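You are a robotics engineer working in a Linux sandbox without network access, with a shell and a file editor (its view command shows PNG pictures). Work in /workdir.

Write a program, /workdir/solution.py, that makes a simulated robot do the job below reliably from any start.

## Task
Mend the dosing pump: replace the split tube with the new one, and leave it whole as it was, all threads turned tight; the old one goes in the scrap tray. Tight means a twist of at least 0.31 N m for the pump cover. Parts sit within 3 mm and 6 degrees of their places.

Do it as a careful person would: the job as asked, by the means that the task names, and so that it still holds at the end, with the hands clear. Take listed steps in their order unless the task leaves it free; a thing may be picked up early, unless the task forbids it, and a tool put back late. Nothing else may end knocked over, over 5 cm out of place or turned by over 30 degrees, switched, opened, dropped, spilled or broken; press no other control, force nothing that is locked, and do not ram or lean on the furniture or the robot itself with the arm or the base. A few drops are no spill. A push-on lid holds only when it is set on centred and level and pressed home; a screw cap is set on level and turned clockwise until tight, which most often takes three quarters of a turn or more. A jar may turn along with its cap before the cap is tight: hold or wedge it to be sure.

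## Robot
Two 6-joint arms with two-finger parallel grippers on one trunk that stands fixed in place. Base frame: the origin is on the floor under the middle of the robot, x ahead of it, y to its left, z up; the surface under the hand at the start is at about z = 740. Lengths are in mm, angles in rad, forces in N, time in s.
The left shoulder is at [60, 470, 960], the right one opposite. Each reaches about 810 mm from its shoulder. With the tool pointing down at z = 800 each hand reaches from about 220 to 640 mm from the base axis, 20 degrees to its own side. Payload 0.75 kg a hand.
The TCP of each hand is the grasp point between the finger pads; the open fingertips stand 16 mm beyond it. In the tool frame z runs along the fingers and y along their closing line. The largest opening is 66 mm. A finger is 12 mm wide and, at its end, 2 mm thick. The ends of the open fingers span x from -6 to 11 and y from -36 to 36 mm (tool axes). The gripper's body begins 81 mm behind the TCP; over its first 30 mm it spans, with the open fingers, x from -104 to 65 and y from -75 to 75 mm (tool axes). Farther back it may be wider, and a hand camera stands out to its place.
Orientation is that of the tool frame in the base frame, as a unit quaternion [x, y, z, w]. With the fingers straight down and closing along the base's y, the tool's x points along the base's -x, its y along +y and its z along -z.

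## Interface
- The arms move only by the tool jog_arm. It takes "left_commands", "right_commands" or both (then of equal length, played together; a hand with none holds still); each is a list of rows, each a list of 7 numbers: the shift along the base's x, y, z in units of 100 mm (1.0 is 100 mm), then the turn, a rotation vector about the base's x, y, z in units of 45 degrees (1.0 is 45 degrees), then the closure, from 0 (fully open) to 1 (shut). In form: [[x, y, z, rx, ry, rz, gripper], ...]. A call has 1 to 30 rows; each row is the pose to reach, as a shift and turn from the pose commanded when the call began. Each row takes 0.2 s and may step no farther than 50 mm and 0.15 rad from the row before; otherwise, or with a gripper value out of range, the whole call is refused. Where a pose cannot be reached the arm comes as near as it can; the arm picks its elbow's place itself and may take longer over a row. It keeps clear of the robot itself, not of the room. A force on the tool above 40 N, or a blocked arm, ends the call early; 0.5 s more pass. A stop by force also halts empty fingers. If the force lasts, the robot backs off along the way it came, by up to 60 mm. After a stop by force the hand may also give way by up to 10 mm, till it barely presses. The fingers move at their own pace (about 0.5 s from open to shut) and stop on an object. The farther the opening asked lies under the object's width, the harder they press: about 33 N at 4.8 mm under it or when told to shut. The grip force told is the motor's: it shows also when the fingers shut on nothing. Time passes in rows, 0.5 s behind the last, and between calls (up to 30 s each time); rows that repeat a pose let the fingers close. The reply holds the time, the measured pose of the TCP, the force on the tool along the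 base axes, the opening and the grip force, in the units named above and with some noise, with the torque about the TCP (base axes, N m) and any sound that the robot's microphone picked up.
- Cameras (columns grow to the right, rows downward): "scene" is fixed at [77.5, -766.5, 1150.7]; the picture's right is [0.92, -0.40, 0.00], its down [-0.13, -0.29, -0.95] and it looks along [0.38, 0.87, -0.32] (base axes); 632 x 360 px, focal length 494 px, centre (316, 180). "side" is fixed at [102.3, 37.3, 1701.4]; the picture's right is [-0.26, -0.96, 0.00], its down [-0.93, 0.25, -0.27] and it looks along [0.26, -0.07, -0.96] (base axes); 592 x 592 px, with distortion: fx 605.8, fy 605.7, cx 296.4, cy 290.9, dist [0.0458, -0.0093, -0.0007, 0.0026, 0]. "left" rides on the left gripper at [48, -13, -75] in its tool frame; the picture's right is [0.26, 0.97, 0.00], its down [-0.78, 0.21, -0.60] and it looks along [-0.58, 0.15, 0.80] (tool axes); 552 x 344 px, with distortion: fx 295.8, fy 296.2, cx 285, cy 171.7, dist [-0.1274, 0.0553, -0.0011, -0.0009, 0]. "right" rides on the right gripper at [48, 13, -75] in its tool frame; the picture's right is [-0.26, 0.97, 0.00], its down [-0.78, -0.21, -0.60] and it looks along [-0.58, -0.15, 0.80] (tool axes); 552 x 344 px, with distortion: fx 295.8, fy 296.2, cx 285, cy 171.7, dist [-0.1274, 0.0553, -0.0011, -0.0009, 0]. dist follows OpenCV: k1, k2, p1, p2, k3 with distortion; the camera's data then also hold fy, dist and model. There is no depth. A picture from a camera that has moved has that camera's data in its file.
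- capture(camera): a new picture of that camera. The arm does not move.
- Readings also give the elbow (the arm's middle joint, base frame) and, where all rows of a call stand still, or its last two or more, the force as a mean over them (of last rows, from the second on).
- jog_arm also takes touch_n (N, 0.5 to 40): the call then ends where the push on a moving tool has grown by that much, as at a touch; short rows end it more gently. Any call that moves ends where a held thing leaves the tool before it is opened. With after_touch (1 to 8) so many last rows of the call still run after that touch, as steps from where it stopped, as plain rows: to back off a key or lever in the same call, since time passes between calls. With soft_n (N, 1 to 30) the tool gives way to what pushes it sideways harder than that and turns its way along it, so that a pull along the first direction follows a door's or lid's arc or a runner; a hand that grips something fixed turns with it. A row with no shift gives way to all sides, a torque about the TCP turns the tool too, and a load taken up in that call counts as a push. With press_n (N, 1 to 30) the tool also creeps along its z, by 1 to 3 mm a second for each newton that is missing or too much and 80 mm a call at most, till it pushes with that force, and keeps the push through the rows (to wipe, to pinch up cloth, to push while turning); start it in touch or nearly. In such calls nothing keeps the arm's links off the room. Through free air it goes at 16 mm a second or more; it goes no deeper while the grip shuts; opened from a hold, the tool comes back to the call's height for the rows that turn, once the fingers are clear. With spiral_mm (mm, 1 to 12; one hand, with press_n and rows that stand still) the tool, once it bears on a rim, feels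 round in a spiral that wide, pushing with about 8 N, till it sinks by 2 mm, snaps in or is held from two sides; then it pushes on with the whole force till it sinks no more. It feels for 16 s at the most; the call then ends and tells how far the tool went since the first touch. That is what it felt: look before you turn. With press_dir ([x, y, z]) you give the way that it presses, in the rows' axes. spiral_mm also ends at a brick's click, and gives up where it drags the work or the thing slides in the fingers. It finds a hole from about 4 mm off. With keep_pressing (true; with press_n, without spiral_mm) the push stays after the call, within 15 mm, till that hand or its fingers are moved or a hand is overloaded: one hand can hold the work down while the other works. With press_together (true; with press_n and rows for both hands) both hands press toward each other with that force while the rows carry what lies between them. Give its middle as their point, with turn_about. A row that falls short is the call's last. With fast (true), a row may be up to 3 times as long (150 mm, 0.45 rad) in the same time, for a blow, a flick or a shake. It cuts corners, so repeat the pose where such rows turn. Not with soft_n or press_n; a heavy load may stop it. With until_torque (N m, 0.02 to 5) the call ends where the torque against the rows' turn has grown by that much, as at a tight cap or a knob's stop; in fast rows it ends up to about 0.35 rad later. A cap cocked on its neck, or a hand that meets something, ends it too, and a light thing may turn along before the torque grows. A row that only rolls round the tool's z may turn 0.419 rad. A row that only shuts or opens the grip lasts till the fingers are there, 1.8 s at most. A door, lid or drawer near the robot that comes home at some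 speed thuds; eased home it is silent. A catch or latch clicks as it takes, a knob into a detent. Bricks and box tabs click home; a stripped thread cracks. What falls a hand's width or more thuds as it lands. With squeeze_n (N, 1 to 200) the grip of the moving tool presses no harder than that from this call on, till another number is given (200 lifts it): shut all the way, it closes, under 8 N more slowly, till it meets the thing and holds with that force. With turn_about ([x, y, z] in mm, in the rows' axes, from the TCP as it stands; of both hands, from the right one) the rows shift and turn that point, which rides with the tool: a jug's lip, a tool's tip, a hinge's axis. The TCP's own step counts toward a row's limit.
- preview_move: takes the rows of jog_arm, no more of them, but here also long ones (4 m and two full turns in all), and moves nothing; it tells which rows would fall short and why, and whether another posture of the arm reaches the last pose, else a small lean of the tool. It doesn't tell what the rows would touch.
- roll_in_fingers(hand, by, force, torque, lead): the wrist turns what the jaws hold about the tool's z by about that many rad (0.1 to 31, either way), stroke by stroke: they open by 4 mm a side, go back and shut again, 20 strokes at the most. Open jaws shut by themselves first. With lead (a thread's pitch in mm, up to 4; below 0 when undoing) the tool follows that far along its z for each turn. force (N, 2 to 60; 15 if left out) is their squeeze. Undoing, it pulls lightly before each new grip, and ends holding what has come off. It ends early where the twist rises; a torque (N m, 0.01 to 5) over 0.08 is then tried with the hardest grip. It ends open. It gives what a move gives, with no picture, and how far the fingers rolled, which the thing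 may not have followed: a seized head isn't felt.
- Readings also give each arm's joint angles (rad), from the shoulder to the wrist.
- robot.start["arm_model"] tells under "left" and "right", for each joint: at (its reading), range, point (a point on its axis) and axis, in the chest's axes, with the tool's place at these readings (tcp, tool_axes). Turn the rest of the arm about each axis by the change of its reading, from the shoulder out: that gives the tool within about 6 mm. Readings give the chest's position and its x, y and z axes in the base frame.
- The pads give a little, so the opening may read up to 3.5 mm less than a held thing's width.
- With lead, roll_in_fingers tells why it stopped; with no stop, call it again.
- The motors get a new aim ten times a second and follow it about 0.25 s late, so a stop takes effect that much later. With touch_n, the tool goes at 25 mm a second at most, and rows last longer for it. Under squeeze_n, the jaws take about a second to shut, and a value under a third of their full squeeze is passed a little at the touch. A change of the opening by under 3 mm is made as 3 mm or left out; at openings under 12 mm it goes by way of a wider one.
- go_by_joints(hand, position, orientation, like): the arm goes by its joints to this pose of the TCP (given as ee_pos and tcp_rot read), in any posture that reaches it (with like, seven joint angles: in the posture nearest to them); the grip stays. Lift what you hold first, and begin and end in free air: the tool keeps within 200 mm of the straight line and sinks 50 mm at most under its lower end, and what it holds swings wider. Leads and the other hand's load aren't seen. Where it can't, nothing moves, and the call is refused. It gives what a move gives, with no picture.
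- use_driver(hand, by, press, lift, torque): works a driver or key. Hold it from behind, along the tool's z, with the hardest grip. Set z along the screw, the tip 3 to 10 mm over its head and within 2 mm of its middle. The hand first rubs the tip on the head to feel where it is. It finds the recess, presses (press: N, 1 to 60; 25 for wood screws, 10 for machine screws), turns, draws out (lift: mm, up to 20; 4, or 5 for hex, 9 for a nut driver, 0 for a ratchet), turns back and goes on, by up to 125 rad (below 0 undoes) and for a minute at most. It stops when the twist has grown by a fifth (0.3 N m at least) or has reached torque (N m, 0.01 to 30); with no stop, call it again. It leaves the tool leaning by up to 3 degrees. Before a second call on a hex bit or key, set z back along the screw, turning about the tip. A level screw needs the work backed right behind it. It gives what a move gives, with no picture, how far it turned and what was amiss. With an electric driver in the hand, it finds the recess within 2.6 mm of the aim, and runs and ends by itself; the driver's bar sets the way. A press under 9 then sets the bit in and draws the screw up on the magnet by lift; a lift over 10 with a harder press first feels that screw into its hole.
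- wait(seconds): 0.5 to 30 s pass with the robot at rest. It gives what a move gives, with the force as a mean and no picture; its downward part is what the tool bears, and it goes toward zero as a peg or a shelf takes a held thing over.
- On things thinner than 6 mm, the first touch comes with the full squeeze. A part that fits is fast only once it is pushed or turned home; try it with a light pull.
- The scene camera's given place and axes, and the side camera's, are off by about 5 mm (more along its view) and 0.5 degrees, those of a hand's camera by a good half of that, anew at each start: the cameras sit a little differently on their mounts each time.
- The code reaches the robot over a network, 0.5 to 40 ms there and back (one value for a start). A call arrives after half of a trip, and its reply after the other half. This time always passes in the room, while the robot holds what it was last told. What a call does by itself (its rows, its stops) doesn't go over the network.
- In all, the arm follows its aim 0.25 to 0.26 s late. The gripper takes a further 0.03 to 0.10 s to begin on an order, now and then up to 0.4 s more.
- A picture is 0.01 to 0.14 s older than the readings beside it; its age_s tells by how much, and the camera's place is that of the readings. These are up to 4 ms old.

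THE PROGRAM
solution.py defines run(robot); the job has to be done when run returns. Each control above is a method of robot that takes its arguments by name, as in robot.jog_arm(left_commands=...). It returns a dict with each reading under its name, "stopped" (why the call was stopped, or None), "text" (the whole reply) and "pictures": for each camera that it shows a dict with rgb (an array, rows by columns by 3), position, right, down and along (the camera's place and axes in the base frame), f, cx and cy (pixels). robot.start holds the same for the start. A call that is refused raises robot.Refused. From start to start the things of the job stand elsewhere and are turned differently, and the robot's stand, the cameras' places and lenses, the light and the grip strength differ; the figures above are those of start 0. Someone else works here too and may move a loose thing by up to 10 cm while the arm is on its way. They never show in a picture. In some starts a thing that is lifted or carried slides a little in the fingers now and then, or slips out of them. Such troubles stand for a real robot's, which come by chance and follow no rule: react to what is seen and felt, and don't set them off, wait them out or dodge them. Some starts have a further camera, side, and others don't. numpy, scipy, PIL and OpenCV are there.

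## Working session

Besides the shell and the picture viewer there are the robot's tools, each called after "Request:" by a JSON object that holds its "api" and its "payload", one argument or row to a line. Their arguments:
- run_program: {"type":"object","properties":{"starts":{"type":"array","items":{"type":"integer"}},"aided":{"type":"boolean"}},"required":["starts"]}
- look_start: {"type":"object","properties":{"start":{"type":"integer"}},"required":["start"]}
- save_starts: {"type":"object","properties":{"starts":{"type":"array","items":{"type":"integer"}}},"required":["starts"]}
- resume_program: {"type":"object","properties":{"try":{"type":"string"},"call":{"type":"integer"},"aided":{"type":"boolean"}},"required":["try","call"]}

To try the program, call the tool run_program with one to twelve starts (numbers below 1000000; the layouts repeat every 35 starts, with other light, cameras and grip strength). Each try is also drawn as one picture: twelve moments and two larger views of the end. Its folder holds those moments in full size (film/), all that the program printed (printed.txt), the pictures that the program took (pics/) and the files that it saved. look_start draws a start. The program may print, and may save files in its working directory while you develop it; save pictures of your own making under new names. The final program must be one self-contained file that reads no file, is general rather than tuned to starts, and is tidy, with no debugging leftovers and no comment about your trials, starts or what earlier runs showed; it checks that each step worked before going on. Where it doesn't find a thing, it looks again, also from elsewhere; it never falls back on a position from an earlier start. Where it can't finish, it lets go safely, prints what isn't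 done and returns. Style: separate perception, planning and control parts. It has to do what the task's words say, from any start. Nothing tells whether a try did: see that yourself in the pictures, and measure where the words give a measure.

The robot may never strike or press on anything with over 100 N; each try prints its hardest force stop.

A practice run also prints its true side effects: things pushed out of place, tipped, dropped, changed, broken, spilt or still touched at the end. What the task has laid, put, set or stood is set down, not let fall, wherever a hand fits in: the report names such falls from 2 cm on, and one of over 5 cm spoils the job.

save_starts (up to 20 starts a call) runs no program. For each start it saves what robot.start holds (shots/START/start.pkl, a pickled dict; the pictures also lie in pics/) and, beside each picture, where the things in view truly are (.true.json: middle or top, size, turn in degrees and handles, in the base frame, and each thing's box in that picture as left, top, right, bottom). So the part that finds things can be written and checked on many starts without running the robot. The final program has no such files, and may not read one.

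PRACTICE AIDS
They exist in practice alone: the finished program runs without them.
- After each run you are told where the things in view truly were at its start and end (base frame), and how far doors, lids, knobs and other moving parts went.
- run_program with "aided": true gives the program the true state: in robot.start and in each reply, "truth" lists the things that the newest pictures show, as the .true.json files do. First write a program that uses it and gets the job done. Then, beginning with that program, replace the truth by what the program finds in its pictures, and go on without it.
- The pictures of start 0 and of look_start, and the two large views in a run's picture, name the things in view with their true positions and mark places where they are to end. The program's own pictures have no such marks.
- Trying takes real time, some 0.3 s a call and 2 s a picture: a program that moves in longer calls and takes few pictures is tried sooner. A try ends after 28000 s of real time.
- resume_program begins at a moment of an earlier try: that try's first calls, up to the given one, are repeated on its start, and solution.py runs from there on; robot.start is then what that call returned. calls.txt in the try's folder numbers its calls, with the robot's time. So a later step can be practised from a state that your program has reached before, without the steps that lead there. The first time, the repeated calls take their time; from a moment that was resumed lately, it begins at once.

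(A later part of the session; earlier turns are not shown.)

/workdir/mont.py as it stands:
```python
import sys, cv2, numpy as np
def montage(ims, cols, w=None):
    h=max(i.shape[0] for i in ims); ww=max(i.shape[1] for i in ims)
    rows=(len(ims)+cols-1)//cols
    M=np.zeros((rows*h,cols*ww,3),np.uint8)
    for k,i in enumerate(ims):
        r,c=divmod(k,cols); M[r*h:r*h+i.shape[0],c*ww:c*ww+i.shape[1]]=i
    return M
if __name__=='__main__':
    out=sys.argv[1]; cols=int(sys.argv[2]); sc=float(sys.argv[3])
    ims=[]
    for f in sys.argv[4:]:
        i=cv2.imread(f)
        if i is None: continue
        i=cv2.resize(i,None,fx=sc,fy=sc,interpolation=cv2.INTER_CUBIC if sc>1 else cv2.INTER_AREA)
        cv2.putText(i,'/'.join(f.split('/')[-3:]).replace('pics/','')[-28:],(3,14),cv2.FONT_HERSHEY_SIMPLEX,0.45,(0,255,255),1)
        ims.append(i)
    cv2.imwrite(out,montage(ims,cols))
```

```bash
cd /workdir && cat src/2_perception.py
```

```text
# =============================================================================
# Perception
# =============================================================================

def tints(shades):
    return shades[..., 1:] / (shades[..., :1] + 0.15)


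# A shade is: brightness, yellow against blue, red against green.
OPPONENT = np.array([(1 / 3, 1 / 3, 1 / 3), (0.5, 0.5, -1), (1, -1, 0)])
SHADES = COLOURS @ OPPONENT.T
TINTS = tints(SHADES)

# How an outline is fitted: how far edges are sought in each round (px), and
# how far the pose is expected to be off (x, y, z and the turns about them).
Search = namedtuple("Search", "reaches spread")
WIDE = Search((22, 15, 10, 7, 5, 3, 2.5), (30, 30, 30, 0.05, 0.05, 0.15))
ASKEW = Search(WIDE.reaches, (30, 30, 30, 0.2, 0.2, 0.15))
NEAR = Search((10, 7, 5, 3, 2.5), (3, 3, 3, 0.006, 0.006, 0.03))
STEADY = Search(NEAR.reaches, (3, 3, 0.5, 0.003, 0.003, 0.02))
NUDGED = Search(WIDE.reaches, (10, 10, 0.5, 0.003, 0.003, 0.08))
CENTRED = Search(WIDE.reaches, (1, 1, 0.3, 0.003, 0.003, 0.2))
LEVEL = Search(WIDE.reaches, (30, 30, 10, 0.005, 0.005, 0.15))
HUNG = Search((14, 10, 7, 4, 3), (1, 1, 1, 0.03, 0.05, 0.1))
HELD = Search((26, 18, 12, 8, 5, 3, 2.5), (8, 0.7, 8, 0.01, 0.12, 0.02))
HELD_FAST = Search(HELD.reaches, (8, 0.7, 8, 0.005, 0.005, 0.02))

# The grid on which the table is searched.
CELL = 3.0
TABLE_GRID = np.stack(np.meshgrid(np.arange(150, 720, CELL), np.arange(-570, 570, CELL)), -1)
YAWS = np.radians(np.arange(0, 360, 9))

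Outline = namedtuple("Outline", "points normals inner outer")
Fit = namedtuple("Fit", "pose edges share colour")


class Picture:
    """A picture freed of its colour cast, with its camera and the fingers in it."""

    def __init__(self, data, camera=None, fingers=()):
        self.camera, self.fingers = camera, list(fingers)
        self.focal = np.array([data["f"], data.get("fy", data["f"])])
        self.centre = np.array([data["cx"], data["cy"]])
        self.distortion = np.array(data.get("dist", np.zeros(5)), float)
        rgb = np.asarray(data["rgb"], np.float32)
        self.size = np.array(rgb.shape[1::-1])
        smooth = cv2.GaussianBlur(rgb, (0, 0), 1.2)[::2, ::2].reshape(-1, 3)
        low, high = smooth.min(1), smooth.max(1)
        greys = smooth[(low > 45) & (high < 248) & (low > 0.68 * high)]
        cast = np.ones(3)
        if len(greys) > 100:
            greys = greys[greys.mean(1) >= np.median(greys.mean(1))]
            cast = np.median(greys / greys.mean(1, keepdims=True), axis=0)
        white = np.percentile(smooth.mean(1), 93) + 1
        self.shades = (np.minimum(rgb / cast, 255 / cast.max()) / white @ OPPONENT.T).astype(np.float32)
        self.uncovered = np.ones(rgb.shape[:2], np.float32)
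        for shape, m in self.fingers:
            self.cover(shape, m)

    def cover(self, shape, m):
        """Marks the pixels that a convex body hides."""
        corners = self.pixels(flat(apply(m, shape.points))).clip(-3000, 3000).astype(np.int32)
        cv2.fillConvexPoly(self.uncovered, cv2.convexHull(corners), 0)

    def pixels(self, xy):
        """Where points of the plane at depth 1 appear."""
        x, y = xy[..., 0], xy[..., 1]
        k1, k2, p1, p2, k3 = self.distortion
        r2 = np.minimum(x * x + y * y, 2.5)
        radial = 1 + r2 * (k1 + r2 * (k2 + r2 * k3))
        bent = np.stack([x * radial + 2 * p1 * x * y + p2 * (r2 + 2 * x * x),
                         y * radial + 2 * p2 * x * y + p1 * (r2 + 2 * y * y)], -1)
        return bent * self.focal + self.centre

    def contains(self, xy):
        pixels = self.pixels(xy)
        return ((pixels > 4) & (pixels < self.size - 5)).all(-1)

    def sample(self, image, xy):
        pixels = self.pixels(xy).astype(np.float32)
        return cv2.remap(image, pixels[..., 0], pixels[..., 1], cv2.INTER_LINEAR,
                         borderMode=cv2.BORDER_REPLICATE)

    def read(self, image, points):
        """An image's values at a grid of points in the base frame; 0 where they are hidden."""
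        xy = flat(apply(inverse(self.camera), points))
        return self.sample(np.float32(image * self.uncovered), xy) * self.contains(xy)

    def shows(self, part, m):
        """Whether most of a part would be in view."""
        lattice = part.middle + part.size * np.array(list(product(np.linspace(-0.5, 0.5, 5), repeat=3)))
        return self.read(1, apply(m, lattice)[None]).mean() > 0.7


def likeness(shades, material):
    """How much shades look like a material, from 0 to 1. A strong colour is known mainly by its hue."""
    strength, seen = length(TINTS[material]), tints(shades)
    seen = seen / np.maximum(length(seen) / np.maximum(strength, 0.7), 1)[..., None]
    light = (shades[..., 0] - SHADES[material, 0]) / (0.1 + 0.2 * SHADES[material, 0]) / (1 + 2 * strength ** 2)
    tint = length(seen - TINTS[material]) / (0.035 + 0.25 * strength)
    return np.exp(-0.5 * (light ** 2 + tint ** 2))


def flat(points):
    """Points in the camera's frame, projected on the plane at depth 1."""
    return points[..., :2] / np.maximum(points[..., 2:], 1e-3)


def render(bodies, xy):
    """Depth and material seen along rays; bodies are (shape, pose in the camera's frame)."""
    rays = np.c_[xy, np.ones(len(xy))]
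    depth, material = np.full(len(rays), np.inf), np.full(len(rays), WHITE)
    for shape, m in bodies:
        back = inverse(m)
        reach, stuff = shape.cast(back[:3, 3], rays @ back[:3, :3].T)
        nearer = reach < depth
        depth[nearer], material[nearer] = reach[nearer], stuff[nearer]
    return depth, material


def silhouette(picture, shape, m):
    """Points every few pixels round each solid of a shape, with outward normals and materials."""
    sight = unit(inverse(m)[:3, 3] - shape.edge_ends.mean(1))
    front = np.einsum("efk,ek->ef", shape.edge_normals, sight) > shape.gloss
    ends = apply(m, shape.edge_ends)
    rim = (front[:, 0] != front[:, 1]) & (ends[..., 2] > 8).all(1)
    a, b, solid = ends[rim, 0], ends[rim, 1], shape.edge_solid[rim]
    along = flat(b) - flat(a)
    size = length(along) * picture.focal[0] + 1e-9
    marks = np.arange(1.5, size.sum(), 3.0)
    edge = np.searchsorted(np.cumsum(size), marks)
    t = 1 - (np.cumsum(size)[edge] - marks) / size[edge]
    a, b, solid = a[edge], b[edge], solid[edge]
    t = t * a[:, 2] / (t * a[:, 2] + (1 - t) * b[:, 2])
    points = a + t[:, None] * (b - a)
    normals = unit(along[edge, ::-1] * (1, -1))
    normals *= np.sign(((flat(points) - flat(apply(m, shape.centres[solid]))) * normals).sum(1))[:, None]
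    shown = picture.contains(flat(points))
    return points[shown], normals[shown], shape.materials[solid[shown]]


def visible_outline(picture, bodies, others):
    """The part of the bodies' outline that is in view and has another material beside it."""
    points, normals, inner = map(np.concatenate, zip(*(silhouette(picture, *body) for body in bodies)))
    beside = np.vstack([flat(points) + normals * step / picture.focal[0] for step in (-3, -0.3, 1, 3)])
    depth, material = (values.reshape(4, -1) for values in render(bodies + others, beside))
    keep = (material[1] == inner) & (depth[1] > points[:, 2] - 6)
    keep &= (material[2] != inner) & (depth[2] > points[:, 2] - 4) & (material[3] == material[2])
    keep &= (inner == FINGER) | ((material[0] != FINGER) & (material[2] != FINGER))
    return Outline(points[keep], normals[keep], inner[keep], material[2, keep])


def find_edges(picture, outline, reach):
    """How far outside each point of an outline the picture has a fitting edge (px), and how clearly."""
    steps = np.arange(-reach - 1.5, reach + 1.6, 0.5)
    across = flat(outline.points)[:, None] + steps[:, None] * outline.normals[:, None] / picture.focal[0]
    along = outline.normals[:, None, ::-1] * (1, -1) / picture.focal[0]
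    profile = sum(picture.sample(picture.shades, across + k * along) for k in (-1, 0, 1)) / 3
    change = (profile[:, :-4] + profile[:, 1:-3] - profile[:, 3:-1] - profile[:, 4:]) / 2
    level = (profile[:, :-4, 0] + profile[:, 4:, 0]) / 2 + 0.15
    tint = TINTS[outline.inner] - TINTS[outline.outer]
    contrast = length(tint)[:, None]
    colour = np.einsum("ijk,ik->ij", change[..., 1:], tint / np.maximum(contrast, 0.18) ** 2)
    light = change[..., 0] * np.sign(SHADES[outline.inner, :1] - SHADES[outline.outer, :1])
    strength = (colour + np.maximum(light, -0.6 * light) * np.where(contrast > 0.1, 0.5, 1)) / level
    own = TINTS[outline.inner][:, None]
    alike = np.exp(-0.5 * (length(tints(profile) - own) / (0.15 + 0.4 * length(own))) ** 2)
    beyond = np.pad(alike[:, 7:], ((0, 0), (0, 3)), mode="edge")
    strength *= alike[:, :-4] * (1 - 0.8 * beyond * (np.minimum(length(own), 1.5 * contrast) > 0.5))
    steps = steps[3:-3]
    before, here, after = strength[:, :-2], strength[:, 1:-1], strength[:, 2:]
    peaks = np.where((here >= before) & (here > after), here, 0)
    best = np.arange(len(peaks)), (peaks * np.exp(-0.5 * (steps / (0.9 * reach)) ** 2)).argmax(1)
    bend = np.minimum(before[best] - 2 * here[best] + after[best], -1e-6)
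    offsets = steps[best[1]] + 0.25 * np.clip((before[best] - after[best]) / bend, -2, 2)
    return offsets, np.clip((peaks[best] - 0.04) / 0.2, 0, 1)


def fit_outline(picture, group, guess, others, search, frame=None, blur=0.6):
    """Moves a group of (shape, offset) from a guessed pose till its outline lies on the picture's edges.

    All poses are in the camera's frame; the search's spread counts along and about the given frame.
    blur is how far a true edge may lie off the outline (px).
    """
    frame = guess if frame is None else frame
    prior = np.diag(1 / np.square(search.spread))
    shift, m = np.zeros(6), guess
    for reach in search.reaches:
        outline = visible_outline(picture, [(shape, m @ offset) for shape, offset in group], others)
        if len(outline.points) < 15:
            return Fit(m, 0, 0.0, 0.0)
        offsets, clarity = find_edges(picture, outline, reach)
        slope = np.c_[outline.normals, -(outline.normals * flat(outline.points)).sum(1)]
        slope *= picture.focal[0] / outline.points[:, 2:]
        lever = np.cross(outline.points - apply(frame, shift[:3]), slope)
        jacobian = np.c_[slope @ frame[:3, :3], lever @ frame[:3, :3]]
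        step = np.zeros(6)
        for scale in np.geomspace(reach, max(blur, reach / 5), 8):
            weights = clarity / (1 + ((offsets - jacobian @ step) / scale) ** 2) ** 2 * (1.25 / reach) ** 2
            step = np.linalg.solve(jacobian.T * weights @ jacobian + prior,
                                   jacobian.T * weights @ offsets - prior @ shift)
        shift += step
        m = frame @ pose(shift[:3], turn(shift[3:])) @ inverse(frame) @ guess
    matched = (np.abs(offsets - jacobian @ step) < blur + 0.6) & (clarity > 0.2)
    inside = flat(outline.points) + (jacobian @ step - 2.5)[:, None] * outline.normals / picture.focal[0]
    colour = likeness(picture.sample(picture.shades, inside[None])[0], outline.inner)
    return Fit(m, len(matched), matched.mean(), colour.mean())


def table_grid(height):
    return np.dstack([TABLE_GRID, np.full(TABLE_GRID.shape[:2], height)])


def top_view(group):
    """A group's surface from above, as layers of (material, height, mask that sets it against its surround)."""
    steps = np.arange(-40, 41) * CELL
    above = pose((0, 0, 1e4), np.diag([1.0, -1.0, -1.0]))
    rays = np.stack(np.meshgrid(steps, -steps), -1).reshape(-1, 2) / 1e4
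    depth, material = (values.reshape(81, 81) for values in render([(s, above @ m) for s, m in group], rays))
    layers = []
    for stuff, storey in product(set(material.flat) - {WHITE}, range(6)):
        cells = (material == stuff) & (np.round((1e4 - depth) / 14) == storey)
        beside = (cv2.dilate(np.uint8(cells), np.ones((7, 7))) > 0) & (material != stuff)
        if cells.sum() > 25:
            layers.append((stuff, 1e4 - np.median(depth[cells]), cells / cells.sum() - beside / max(beside.sum(), 1)))
    return layers


def match_colours(picture, group, height):
    """The few upright poses at a height where the picture has most nearly the colours of a group."""
    shades = cv2.GaussianBlur(picture.shades, (0, 0), 1.0)
    scores = np.zeros(YAWS.shape + TABLE_GRID.shape[:2], np.float32)
    for material, above, mask in top_view(group):
        plan = picture.read(likeness(shades, material), table_grid(height + above))
        for score, yaw in zip(scores, YAWS):
            turned = cv2.warpAffine(mask, cv2.getRotationMatrix2D((40, 40), -np.degrees(yaw), 1), mask.shape)
            score += cv2.filter2D(plan, -1, turned, borderType=cv2.BORDER_CONSTANT)
    peaks = np.argwhere((scores == maximum_filter(scores, (5, 15, 15), mode="wrap")) & (scores > 0.6 * scores.max()))
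    peaks = sorted(peaks, key=lambda peak: -scores[tuple(peak)])[:6]
    return [upright((*TABLE_GRID[row, column], height), YAWS[yaw]) for yaw, row, column in peaks]


def bare_table(picture):
    """The cells of the table's grid in which the picture shows neither edges nor colour."""
    shades = cv2.GaussianBlur(picture.shades, (0, 0), 1.2)
    slope = np.hypot(*np.gradient(np.log(shades[..., 0] + 0.15)))
    coloured = length(tints(shades)) > 0.15
    busy = binary_propagation(coloured | (slope > 0.07), mask=coloured | (slope > 0.028))
    return picture.read(cv2.erode(np.uint8(~busy), np.ones((3, 3))), table_grid(TABLE_Z + 3)) > 0.9


def calibrate_mount(data, nominal, opening):
    """The hand camera's pose in the tool's frame, from how it sees the fingers."""
    picture, tool = Picture(data), inverse(nominal)
    blades = placed_fingers(BLADES, np.eye(4), opening)
    for reaches in ((30, 24, 18, 12), (8, 5, 3, 3)):
        search = Search(reaches, (4, 4, 4, 0.006, 0.006, 0.006))
        fit = fit_outline(picture, blades, tool, placed_fingers(KNUCKLES, tool, opening), search)
        tool = fit.pose
    return inverse(tool) if fit.share > 0.4 else nominal


def turned_to_pins(picture, rotor, others):
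    """The rotor's pose turned about its axis so that its two pins lie on the pale spots of the disc."""
    angles = np.radians(np.arange(-90, 270, 3))
    circle = apply(rotor, np.c_[18 * np.cos(angles), 18 * np.sin(angles), np.full(len(angles), 18.3)])
    shown = picture.contains(flat(circle))
    shown &= render([(ROTOR.shape, rotor)] + others, flat(circle))[0] > circle[:, 2] - 2
    shades = picture.sample(picture.shades, flat(circle)[None])[0]
    yellow = np.where(shown, tints(shades)[:, 0], 0)
    pale = np.where(shown, np.minimum(np.roll(yellow, 5), np.roll(yellow, -5)) - yellow, 0).clip(0)
    score = (pale + np.roll(pale, 1) + np.roll(pale, -1)).reshape(2, -1).sum(0)
    return rotor @ lifted(0, angles[score.argmax()]) if score.max() > 0.25 else rotor


class Scene:
    """Where the parts were last seen. The mounted ones sit in the pump and move with it."""

    def __init__(self):
        self.poses = {}
        self.mounted = [OLD_TUBE, ROTOR, COVER]

    def group(self, part):
        """The parts that move with a part, with their poses in its frame."""
        members = [part] + (self.mounted if part is PUMP else [])
        return {member: inverse(self.poses[part]) @ self.poses[member] if part in self.poses else np.eye(4)
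                for member in members}

    def put(self, part, m):
        self.poses.update({member: rigid(m @ offset) for member, offset in self.group(part).items()})

    def unmount(self, *parts):
        self.mounted = [part for part in self.mounted if part not in parts]

    def in_pump(self, part):
        return inverse(self.poses[PUMP]) @ self.poses[part]

    def is_on_pump(self, part, within=10):
        x, y, z = self.in_pump(part)[:3, 3]
        return np.hypot(x, y) < within and abs(z) < 25

    def has_stayed(self, part, before):
        return length(apply(before, part.middle) - apply(self.poses[part], part.middle)) < 25

    def is_inside_pump(self, part, m):
        middle = apply(inverse(self.poses.get(PUMP, np.eye(4))) @ m, [part.middle])
        return part is not PUMP and PUMP.shape.clearance(middle) < -10

    def is_scrapped(self, part):
        points = apply(inverse(self.poses[SCRAP_TRAY]) @ self.poses[part], part.shape.points)
        return (np.abs(points) < SCRAP_TRAY.shape.points.max(0) + (3, 3, 20)).all()

    def top_of(self, part):
        return apply(self.poses[part], part.shape.points)[:, 2].max()

    def fit(self, picture, part, guess, search, frame=None):
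        view, group = inverse(picture.camera), self.group(part)
        others = picture.fingers + [(other.shape, view @ m) for other, m in self.poses.items() if other not in group]
        if part is PUMP and COVER in group:
            others.append((COVER.shape, view @ guess @ group.pop(COVER)))
        bodies = [(member.shape, offset) for member, offset in group.items()]
        frame = view @ (guess if frame is None else frame)
        fit = fit_outline(picture, bodies, view @ guess, others, search, frame, part.blur)
        if part is COVER and fit.share < 0.85:
            matt = fit_outline(picture, [(MATT_WING, np.eye(4))], view @ guess, others, search, frame, part.blur)
            fit = matt if matt.share > fit.share else fit
        if part is ROTOR:
            fit = fit_outline(picture, bodies, turned_to_pins(picture, fit.pose, others), others, NEAR)
        return fit._replace(pose=picture.camera @ fit.pose)

    def accept(self, part, fits, share=None):
        """Takes the first fit that shows the part, or a later one that is clearly better.

        Shadows falsify colours, so a better outline makes up for a wrong colour.
        """
        share = share or part.proof
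        fits = [fit for fit in fits if fit.edges >= 30 and fit.share > share + 0.15 * (fit.colour < 0.12)]

        def merit(fit):
            shown = min(1, 2 * fit.edges / max(other.edges for other in fits))
            return shown * (fit.share + 0.3 * fit.colour) + 0.08 * (fit is fits[0]) - 0.15 * tilt_of(fit.pose)

        if fits:
            m = max(fits, key=merit).pose
            self.put(part, facing(m, self.poses.get(part, m)) if part.twofold else m)
        return bool(fits)

    def fits_near(self, picture, part, guess):
        if part in (PUMP, SCRAP_TRAY, PACK):
            return [self.fit(picture, part, guess, WIDE)]
        level = pivoted(guess, -lean_and_yaw(guess)[0], apply(guess, part.middle))
        return [self.fit(picture, part, level, LEVEL), self.fit(picture, part, guess, ASKEW)]

    def fits_anywhere(self, picture, part):
        group = [(member.shape, offset) for member, offset in self.group(part).items()]
        heights = [TRAY_Z - part.foot]
        if part in self.poses and self.poses[part][2, 3] > heights[0] + 30:
            heights.append(PUMP_Z + 5)
        guesses = [guess for height in heights for guess in match_colours(picture, group, height)]
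        fits = [fit for guess in guesses if picture.shows(part, guess) for fit in self.fits_near(picture, part, guess)]
        return [fit for fit in fits
                if fit.share > part.proof + 0.07 and fit.colour > 0.12 and not self.is_inside_pump(part, fit.pose)]

    def find(self, picture, part):
        """Seeks a part where it was last seen, and in the whole picture unless it plainly is there."""
        fits = self.fits_near(picture, part, self.poses[part]) if part in self.poses else []
        if not any(fit.share > part.proof + 0.27 and fit.edges > 50 and fit.colour > 0.25 for fit in fits):
            fits += self.fits_anywhere(picture, part)
        return self.accept(part, fits)

    def find_cover_on_pump(self, picture, wound):
        """Seeks the cover level on its thread; one that is hardly wound on may lie in another pose on the pump."""
        height = THREAD_START * np.clip(1 - wound / THREAD_TURN, 0, 1)
        guess = self.poses[PUMP] @ lifted(height, yaw_of(self.in_pump(COVER)))
        return (self.accept(COVER, [self.fit(picture, COVER, guess, CENTRED)], share=0.6 if wound > 0.6 else 0.85)
                or self.find(picture, COVER) and self.is_on_pump(COVER))

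    def refine(self, picture, part):
        """Measures a part that was just seen from about the same place."""
        fits = [self.fit(picture, part, self.poses[part], STEADY if part is COVER else NEAR)]
        if fits[0].share < 0.6:
            fits += self.fits_near(picture, part, self.poses[part])
        return self.accept(part, fits, share=0.45)

    def refine_pump(self, picture):
        """Measures the pump under a held part, which hides much of it."""
        fits = [self.fit(picture, PUMP, self.poses[PUMP], STEADY)]
        if fits[0].share < PUMP.proof:
            fits.append(self.fit(picture, PUMP, self.poses[PUMP], NUDGED))
        return self.accept(PUMP, fits, share=0.24)

    def refine_held(self, picture, part, tool):
        """Measures a part in the fingers. The narrow wing shows only large tilts of the cover."""
        searches = (HELD_FAST, HELD) if part is COVER else (HELD,)
        return self.accept(part, [self.fit(picture, part, self.poses[part], search, tool) for search in searches])

    def hangs_on_rotor(self, picture, tube):
        """Whether the tube is seen under the raised rotor rather than down in the pump."""
        up = self.fit(picture, tube, facing(self.poses[ROTOR], self.poses[PUMP]), HUNG)
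        down = self.fit(picture, tube, self.poses[PUMP] @ lifted(2), HUNG)
        return up.share * up.colour > down.share * down.colour

    def room(self, picture):
        """How far each cell of the table's grid lies from all that is seen or known to be there."""
        bare = np.uint8(bare_table(picture))
        for part, m in self.poses.items():
            cells = (apply(m, part.bulk)[:, :2] - TABLE_GRID[0, 0]) / CELL
            cv2.fillConvexPoly(bare, cv2.convexHull(np.int32(cells.round())), 0)
        return cv2.distanceTransform(np.pad(bare, 1), cv2.DIST_L2, 5)[1:-1, 1:-1] * CELL
```

```bash
cd /workdir && cat src/1_models.py && cat tools.py && ls runs | tail -30
```

```text
# =============================================================================
# The parts and the hand
# =============================================================================
# The pump's frame lies on top of its body, in the middle of the ring; the tube's
# block points along -y. A part that sits in its place has this same frame.

TABLE_Z, TRAY_Z, PUMP_Z = 740.0, 745.0, 807.0
PITCH, THREAD_TURN = 4.0, 2 * np.pi
THREAD_START = 4.0      # height of the cover when it lies loose on its thread
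FULL_OPENING = 66.0

WHITE, GREY, BLACK, FINGER, BROWN, CREAM, YELLOW, BLUE, STEEL, RED = range(10)
COLOURS = np.array([(0.92, 0.92, 0.92), (0.56, 0.575, 0.61), (0.21, 0.215, 0.225), (0.11, 0.11, 0.11),
                    (0.5, 0.37, 0.26), (0.91, 0.885, 0.77), (0.82, 0.7, 0.27), (0.18, 0.33, 0.63),
                    (0.65, 0.68, 0.7), (0.83, 0.23, 0.2)])


class Part:
    """A thing of the job.

    foot: height of its underside in its own frame.
    twofold: whether it looks the same after a half turn.
    radius: how much room it takes on the table.
    blur: how far its edges may seem to lie off its outline (px).
    proof: the share of its outline that has to be found in a picture.
    handle, grips: where the fingers take it, and the hand's yaws there (degrees; at 0 they close along y).
    width, opening: its thickness there, and how far the fingers open for it.
    """

    def __init__(self, name, solids, foot=0.0, twofold=False, radius=0.0, gloss=0.0, blur=0.6, proof=0.45,
                 handle=(0, 0, 0), grips=(0, 180), width=0.0, opening=FULL_OPENING):
        self.name, self.shape, self.foot, self.twofold = name, Shape(solids, gloss), foot, twofold
        self.radius, self.blur, self.proof = radius, blur, proof
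        self.handle, self.grips, self.width, self.opening = np.array(handle, float), np.radians(grips), width, opening
        low, high = self.shape.points.min(0), self.shape.points.max(0)
        self.middle, self.size = (low + high) / 2, high - low
        self.bulk = np.vstack([self.shape.points, prism(radius, (foot,), 16)])

    def clamped(self, held):
        """Its pose in the tool's frame once the pads have centred it and lie flat on it."""
        face = max((held[:3, :3] @ turn((0, 0, yaw))[:, 1] for yaw in self.grips), key=lambda normal: normal[1])
        handle = apply(held, self.handle)
        return moved(pivoted(held, np.cross(face, (0, 1, 0)), handle), (0, -handle[1], 0))


def pump_solids():
    ring = curved_wall((37, 43.1), (0, 25.7), (-40.5, 220.5), 20)
    divider = box((-9.7, 9.7), (-42, -36.4), (0, 25.7))
    guides = [box(x, (-82, -60.5), (0, 8)) for x in ((31.5, 35.8), (-35.8, -31.5))]
    return ([(GREY, box((-65, 65), (-87.5, 57.5), (-60, 0), 4.3)),
             (STEEL, box((-3.4, 3.4), (-3.4, 3.4), (18.5, 19)))]
            + [(BLACK, solid) for solid in ring + [divider] + guides])


def tube_solids(material):
    loop = [(29.7 * np.cos(a), 29.7 * np.sin(a)) for a in np.radians(np.linspace(-38.1, 218.1, 19))]
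    path = np.array([(x, y, 5.4) for x, y in [(21, -64.5), (21, -26)] + loop + [(-21, -26), (-21, -64.5)]])
    block = box((-30, 30), (-79, -64.5), (0, 32.2), 2)
    return [(material, solid) for solid in [block] + hose(path, 5)]


def rotor_solids():
    pins = [(STEEL, prism(2.5, (18, 18.3), 12, (x, 0))) for x in (-18, 18)]
    return [(YELLOW, prism(31.8, (14.5, 18), 40)), (YELLOW, prism(10.7, (18, 36), 10))] + pins


def scrap_tray_solids():
    sides = [box(x, (-105, 105), (0, 30)) for x in ((-57.5, -54.5), (54.5, 57.5))]
    ends = [box((-57.5, 57.5), y, (0, 30)) for y in ((-105, -102), (102, 105))]
    return [(RED, solid) for solid in [box((-57.5, 57.5), (-105, 105), (0, 4))] + sides + ends]


PUMP = Part("pump", pump_solids(), foot=TRAY_Z - PUMP_Z)
SCRAP_TRAY = Part("scrap tray", scrap_tray_solids(), twofold=True)
# The detergent pack stands tall beside the work and is known by its red top.
PACK = Part("pack", [(RED, box((-46, 46), (-59.5, 59.5), (-1, 0))), (WHITE, box((-54, 54), (-67, 67), (-165, -8)))],
            foot=-160, twofold=True, radius=110, proof=0.78)
OLD_TUBE = Part("split tube", tube_solids(BROWN), handle=(0, -71.75, 26), width=14, opening=34)
NEW_TUBE = Part("new tube", tube_solids(CREAM), handle=(0, -71.75, 26), width=14, opening=34)
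# The rotor's knob has ten flats; the fingers take two of them.
ROTOR = Part("rotor", rotor_solids(), twofold=True, radius=32, proof=0.58,
             handle=(0, 0, 37), grips=(-18, 18, 162, 198), width=20, opening=38)
# The cover is clear, so only its blue wing is modelled. Seen edge-on, the wing's sides mostly mirror the light.
WING = [(BLUE, box((-30, 30), (-5.6, 5.6), (43.5, 66), 2.4))]
MATT_WING = Shape(WING)
COVER = Part("cover", WING, foot=19, twofold=True, radius=48, gloss=0.14, blur=2.5, proof=0.68,
             handle=(0, 0, 63), width=11, opening=40)

# One finger in the tool's frame, measured from its pad.
BLADE = np.array([(-0.85, 0.06, 16.1), (9.1, 0.06, 16.1), (-0.85, 1.92, 16.1), (9.1, 1.92, 16.1),
                  (-21.05, 5.63, -40), (20.25, 13.6, -40), (-21.05, 25, -40), (20.25, 26.45, -40)])
KNUCKLE = np.array([(x, y, z) for y in (9, 25) for x, z in
                    ((14, -30), (21, -37), (28, -45), (30, -52), (27, -60), (20, -72), (-10, -72), (-10, -36))]
                   + [(-25, 6, -42), (-25, 8, -72), (8, 5.5, -40)])
BLADES = {side: Shape([(FINGER, BLADE * (1, side, 1))]) for side in (1, -1)}
KNUCKLES = {side: Shape([(FINGER, KNUCKLE * (1, side, 1))]) for side in (1, -1)}
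GRIPPER_BODY = np.array(list(product(np.linspace(-104, 65, 12), np.linspace(-75, 75, 11), (-81, -111))))


def placed_fingers(shapes, tool, opening):
    return [(shape, tool @ pose((0, side * opening / 2, 0))) for side, shape in shapes.items()]


def hand_points(opening):
    """Points on the fingers and on the gripper's body, in the tool's frame."""
    finger = np.vstack([np.linspace(BLADE[:4], BLADE[4:], 6).reshape(-1, 3), KNUCKLE]) + (0, opening / 2, 0)
    return np.vstack([finger, finger * (1, -1, 1), GRIPPER_BODY])
import pickle,sys,glob,os,cv2,numpy as np
from prog import *
from mont import montage
np.set_printoptions(suppress=True,precision=2,linewidth=200)
PARTS={p.name:p for p in (PACK,PUMP,SCRAP_TRAY,OLD_TUBE,NEW_TUBE,ROTOR,COVER)}
NAMES={PUMP:'dosing pump',SCRAP_TRAY:'scrap tray',OLD_TUBE:'split tube',NEW_TUBE:'new tube',ROTOR:'pump rotor',COVER:'pump cover'}
def true_pose(part,T):
    t=T.get(NAMES[part])
    if not t: return None
    dz,dy={PUMP:(18,15),SCRAP_TRAY:(-15,0),OLD_TUBE:(-15,27.1),NEW_TUBE:(-15,27.1),ROTOR:(-18,0),COVER:(-42.5,0)}[part]
    return upright(np.add(t['centre'],(0,0,dz)),np.radians(t['yaw']))@pose((0,dy,0))
def say(m):
    l,y=lean_and_yaw(m); return '(%.1f %.1f %.1f|%.1f %.1f %.1f)'%(*m[:3,3],*np.degrees([l[0],l[1],y]))
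class Run:
    def __init__(s,name):
        s.dir=glob.glob(f'runs/{name}')[0]; d=pickle.load(open(s.dir+'/log.pkl','rb')); s.log={e['n']:e for e in d['log']}; s.fits=d['fits']; s.moves=d['moves']; s.name=s.dir[5:]
        s.files=dict(zip(s.log,sorted((f for f in glob.glob(s.dir+'/pics/*.png') if '/000_' not in f),key=lambda f:int(os.path.basename(f).split('_')[0]))))
    def picture(s,n):
        e=s.log[n]; rgb=cv2.imread(s.files[n])[...,::-1]; tool=inverse(e['mount'])
        p=Picture(dict(e['data'],rgb=rgb),e['camera'],placed_fingers(BLADES,tool,e['opening'])+placed_fingers(KNUCKLES,tool,e['opening'])); p.n=n; p.rgb=rgb; p.e=e
        return p
    def scene(s,n,after=True):
        e=s.log[n]; sc=Scene(); sc.poses={PARTS[k]:v for k,v in e['poses'].items()}; sc.mounted=[PARTS[k] for k in e['mounted']]
        if after:
            for f in s.fits:
                if f[0]==n and f[5][2]>0.3: sc.put(PARTS[f[1]],f[5][0])
        return sc
def draw(p,poses,s=1.5,crop=None,label='',gamma=0.75):
    rgb=p.shades@np.linalg.inv(OPPONENT).T
    im=cv2.resize(np.clip((np.clip(rgb,0,2)*0.85)**gamma*255,0,255).astype(np.uint8)[...,::-1],None,fx=s,fy=s,interpolation=cv2.INTER_CUBIC)
    bodies=[(k.shape,inverse(p.camera)@m) for k,m in poses.items()]
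    for b in bodies:
        o=visible_outline(p,[b],[q for q in bodies if q is not b]+p.fingers)
        for q in (p.pixels(flat(o.points))+0.5)*s-0.5: cv2.circle(im,tuple(int(v) for v in np.round(q*16)),14,(0,255,0),-1,cv2.LINE_AA,4)
    if crop: x,y,w,h=[int(v*s) for v in crop]; im=im[y:y+h,x:x+w].copy()
    cv2.putText(im,label,(3,14),cv2.FONT_HERSHEY_SIMPLEX,0.5,(0,255,255),1)
    return im
if __name__=='__main__':
    # tools.py cols scale [crop=x,y,w,h] run:n,n,n ...
    cols=int(sys.argv[1]); sc=float(sys.argv[2]); ims=[]; crop=None; raw=False
    for a in sys.argv[3:]:
        if a.startswith('crop='): crop=[int(v) for v in a[5:].split(',')]; continue
        if a=='raw': raw=not raw; continue
        name,ns=a.split(':'); r=Run(name)
        for n in map(int,ns.split(',')): ims.append(draw(r.picture(n),{} if raw else r.scene(n).poses,sc,crop,f'{r.name}:{n}'))
    cv2.imwrite('v/a.png',montage(ims,cols))
055_start166
055_start167
055_start168
055_start169
055_start170
055_start171
055_start172
055_start173
055_start174
055_start175
057_start168
058_start160
058_start166
058_start168
058_start175
059_start176
059_start177
059_start178
059_start179
059_start180
059_start181
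059_start182
059_start183
059_start184
059_start185
059_start186
059_start210
060_start170
060_start179
060_start181
```

```bash
cd /workdir && cat build.sh && ls exp && cat src/dev*.py 2>/dev/null | head -120; ls; ls runs/*/log.pkl | wc -l
```

```text
#!/bin/bash
# ./build.sh final | dev | truth
cd /workdir; cat src/[0-9]_*.py > prog.py
case $1 in
 final) cp prog.py solution.py;;
 dev) ( cat prog.py; echo "TRUTH_FIND=False"; cat dev.py $2 ) > solution.py;;
 truth) ( cat prog.py; echo "TRUTH_FIND=True"; cat dev.py $2 ) > solution.py;;
esac
python3 -m py_compile solution.py && python3 -c "import solution"
cfg.json
e1.py
e2.py
e3.py
e4.py
e5.py
e6.py
head.py
p1.py
p2.py
p3.py
res.py
w1.py
w2.py
w3.py
x1.py
x2.py
x3.py
x4.py
x5.py
x6.py
__pycache__
ba.py
ba2.py
ba3.py
ba4.py
build.sh
cand.pkl
cov.py
cov2.py
cov3.py
cov4.py
cs.py
ctl.py
dbg.py
dev.py
ds.pkl
ds.py
e1.py
ed.py
ev.py
exp
f1.py
f2.py
f3.pkl
f3.py
f4.py
f5.py
f6.py
final_v1.py
final_v2.py
final_v3.py
fing.py
fr.py
fr2.py
fz.py
kin.py
lay.py
lg.sh
mm.py
models.py
mont.py
mounts.pkl
mv.py
pf.pkl
pf.py
pics
pm.py
pp.sh
prog.py
reach.py
rect.py
runs
shots
solution.py
src
src_bak8
st.py
start0
summ.py
t1.py
t2.py
t3.py
t4.py
tools.py
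tq.py
tri.py
tri2.py
v
views.pkl
views2.pkl
vis.py
vis_old.py
zoom.py
164
```

```bash
cd /workdir && grep -c "cover does not sit" runs/0[45]*/printed.txt runs/06*/printed.txt | grep -v ":0"; echo; grep -B3 "cover does not sit" runs/04*/dev.txt runs/05*/dev.txt runs/06*/dev.txt | grep "rel cover" | cut -c1-170
```

```text
runs/046_start148/printed.txt:1
runs/054_start158/printed.txt:1
runs/054_start159/printed.txt:1
runs/055_start170/printed.txt:1
runs/059_start179/printed.txt:1
runs/059_start181/printed.txt:3
runs/060_start179/printed.txt:1

runs/060_start179/dev.txt-[301] rel cover (1.1 -0.0 4.9|0.1 -0.2 -7.0) T(-0 -0 4|t0 y-7) 0.98 0.97 0.75 F 8 -8 9
runs/060_start179/dev.txt-[308] rel cover (1.8 -0.3 7.9|-0.1 0.0 -6.7) T(-0 -0 4|t0 y-7) 0.80 0.99 0.99 F -9 9 -3
```

```bash
cd /workdir && cat dev.py; cat runs/059_start181/printed.txt
```

```text
# ======================= dev only =======================
import pickle, time, traceback
np.set_printoptions(suppress=True,precision=2,linewidth=200)
import builtins
OUT=[]
def print(*a):
    OUT.append(' '.join(str(x) for x in a))
    if OUT[-1].startswith(('Setback','Not done','END','Traceback')): builtins.print(OUT[-1][-600:])
TRUTH={}; LOG=[]; MOVES=[]; FITS=[]; N=[0]; SEEN=[{}]; JOB=[None]; T0=time.time()
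NAMES={PACK:'detergent pack',PUMP:'dosing pump',SCRAP_TRAY:'scrap tray',OLD_TUBE:'split tube',NEW_TUBE:'new tube',ROTOR:'pump rotor',COVER:'pump cover'}
def true_pose(part,T):
    t=T.get(NAMES[part])
    if not t: return None
    dz,dy={PACK:(83,0),PUMP:(18,15),SCRAP_TRAY:(-15,0),OLD_TUBE:(-15,27.1),NEW_TUBE:(-15,27.1),ROTOR:(-18,0),COVER:(-42.5,0)}[part]
    return upright(np.add(t['centre'],(0,0,dz)),np.radians(t['yaw']))@pose((0,dy,0))
def say(m):
    l,y=lean_and_yaw(m); return '(%.1f %.1f %.1f|%.1f %.1f %.1f)'%(*m[:3,3],*np.degrees([l[0],l[1],y]))
def saytool(m): return say(m@pose(rotation=TOOL_DOWN))
def tsay(part):
    t=SEEN[0].get(NAMES[part]); 
    return 'T'+say(true_pose(part,SEEN[0])).split('|')[0].replace('.0','')+'|t%d y%d)'%(t['tilt'],t['yaw']) if t else 'T-'
def trel(part):
    a,b=true_pose(PUMP,TRUTH),true_pose(part,TRUTH)
    if a is None or b is None: return ''
    r=inverse(a)@b; return 'T(%.0f %.0f %.0f|t%d y%.0f)'%(*r[:3,3],TRUTH[NAMES[part]]['tilt'],np.degrees(yaw_of(r)))
def wrapm(cls,name):
    def deco(f):
        old=getattr(cls,name); setattr(cls,name,lambda self,*a,**k:f(old,self,*a,**k)); return f
    return deco
@wrapm(Link,'call')
def _(old,self,name,**k):
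    r=old(self,name,**k); N[0]+=1
    if name=='capture':
        SEEN[0]={t['name']:t for t in r.get('truth',[]) if 'centre' in t}; TRUTH.update(SEEN[0])
    extra=[l for l in r['text'].split('\n') if l and not l.startswith(('left_','right_','chest','time_s','left joints','right joints','stopped','picture','truth','stops so far'))]
    if r.get('stopped'): print(f'[{N[0]}] STOP',r['stopped'][:60] if 'as much as was asked' in r['stopped'] and N[0]>70 else r['stopped'][:400])
    if extra and name!='capture': print(f'[{N[0]}] TEXT',extra)
    return r
@wrapm(Arm,'look')
def _(old,self):
    p=old(self); p.n=N[0]; j=JOB[0]
    LOG.append(dict(n=N[0],side=self.side,camera=p.camera,mount=self.mount,opening=self.opening,truth=SEEN[0],poses={k.name:v for k,v in j.scene.poses.items()},mounted=[k.name for k in j.scene.mounted],load=self.load and self.load.name,joints=self.joints,errors=self.reading_errors,data={k:v for k,v in self.link.readings['pictures'][self.side].items() if k!='rgb'}))
    return p
@wrapm(Arm,'send')
def _(old,self,commands,rest=1,**k):
    a=(self.side,self.commanded_joints(),self.joints,self.slack.copy())
    try: return old(self,commands,rest,**k)
    finally: MOVES.append(a+(self.commanded_joints(),self.joints,self.link.readings['stopped'],len(commands),self.load and self.load.name,N[0],self.reading('ft_force'),self.reading('moment'),self.kinematics.sag(self.joints)-self.kinematics.sag(a[2])))
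def show(arm,tag):
    print(f'[{N[0]}] {tag} {arm.side[0]}',saytool(arm.pose),'s%d'%arm.kinematics.span(arm.pose),'F',*np.round(arm.reading('ft_force')).astype(int),'M',*arm.reading('moment'),'tw%.2f'%arm.twist,'w',arm.opening)
@wrapm(Arm,'settle')
def _(old,self,goal,tol,tries=5):
    n=N[0]; old(self,goal,tol,tries); g=self.kinematics.within_reach(goal)
    print('   settle',N[0]-n,'tol',tol,(g[:3,3]-self.pose[:3,3]).round(1),np.degrees(length(rotvec(g@inverse(self.pose)))).round(1))
for _n in ('close_on','roll','lower','press'):
    @wrapm(Arm,_n)
    def _(old,self,*a,_n=_n,**k):
        r=old(self,*a,**k); show(self,_n); return r
@wrapm(Arm,'level')
def _(old,self,seen,h):
    r=old(self,seen,h); print('   level',self.side,(self.reading_errors*1000).round()); return r
@wrapm(Scene,'fit')
def _(old,self,picture,part,guess,search,frame=None):
    f=old(self,picture,part,guess,search,frame); FITS.append((picture.n,part.name,guess,search and tuple(search),frame,tuple(f)))
    if search is HUNG: print('      hung %.2f/%d c%.2f'%(f.share,f.edges,f.colour),say(inverse(self.poses[PUMP])@f.pose))
    return f
VERBOSE=[True]
@wrapm(Job,'offset_in_pump')
def _(old,self,part):
    VERBOSE[0]=False; n=len(FITS)
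    try: r=old(self,part)
    finally: VERBOSE[0]=True
    print(f'[{N[0]}] rel {part.name}',say(r),trel(part),*['%.2f'%f[5][2] for f in FITS[n:]],'F',*np.round(self.arm.reading('ft_force')).astype(int)); return r
@wrapm(Scene,'hangs_on_rotor')
def _(old,self,*a):
    r=old(self,*a); print('   hangs',r,'rotor',say(self.in_pump(ROTOR)),trel(ROTOR),'tube',trel(OLD_TUBE)); return r
@wrapm(Scene,'fits_anywhere')
def _(old,self,picture,part):
    v=VERBOSE[0]; VERBOSE[0]=False; r=old(self,picture,part); VERBOSE[0]=v
    if part is not PACK: print(f'   anywhere{picture.n} {part.name}',*['%.2f/%d c%.2f %s'%(f.share,f.edges,f.colour,say(f.pose)) for f in sorted(r,key=lambda f:-f.share)[:2]],tsay(part))
    return r
@wrapm(Scene,'accept')
def _(old,self,part,fits,**k):
    r=old(self,part,fits,**k)
    if (VERBOSE[0] or not r) and (r or part is not PACK): print(f'   fit{N[0]} {part.name}',*['%.2f/%d c%.2f'%(f.share,f.edges,f.colour) for f in fits[:3]],say(self.poses[part]) if r else 'NOT SEEN',tsay(part))
    return r
_spot=plan_spot
def plan_spot(arm,scene,room,*a):
    r=_spot(arm,scene,room,*a); print('   spot',r,r is not None and 'room %.0f'%room[np.unravel_index(length(TABLE_GRID-r).argmin(),room.shape)]); return r
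_plan=plan_hold
def plan_hold(arms,scene,part,target,former):
    c=_plan(arms,scene,part,target,former); arm,hold,h=c; print('   plan',part.name,arm.side,saytool(hold),'half' if h else '',[int(arm.kinematics.span(p@hold)) for p in (scene.poses[part]@lifted(0,h),target) if p is not None]); return c
_carry=plan_carry
def plan_carry(arm,scene,goal):
    r=_carry(arm,scene,goal); print('   carry',*[m[:3,3].round().astype(int) for m in [arm.pose]+r]); return r
def run(robot):
    try:
        JOB[0]=Job(robot); print('mounts',[a.mount[:3,3] for a in JOB[0].arms]); JOB[0].run()
    except Exception: print(traceback.format_exc())
    finally:
        pickle.dump(dict(log=LOG,moves=MOVES,fits=FITS),open('log.pkl','wb')); print('END',N[0],'calls',JOB[0].arms[0].link.readings['time_s'],'s; cpu',round(time.process_time()),*[p.name+trel(p) for p in (NEW_TUBE,ROTOR)])
        open('dev.txt','w').write('\n'.join(OUT)+'\n')
Done: find the parts.
Done: take the cover off.
Done: take the rotor out.
Done: put the split tube in the scrap tray.
Done: fit the new tube.
Done: fit the rotor.
Setback: the cover does not sit in its place.
Setback: the cover does not sit in its place.
Setback: the cover does not go into its place.
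Setback: the cover does not sit in its place.
Not done: screw the cover on tight.
```

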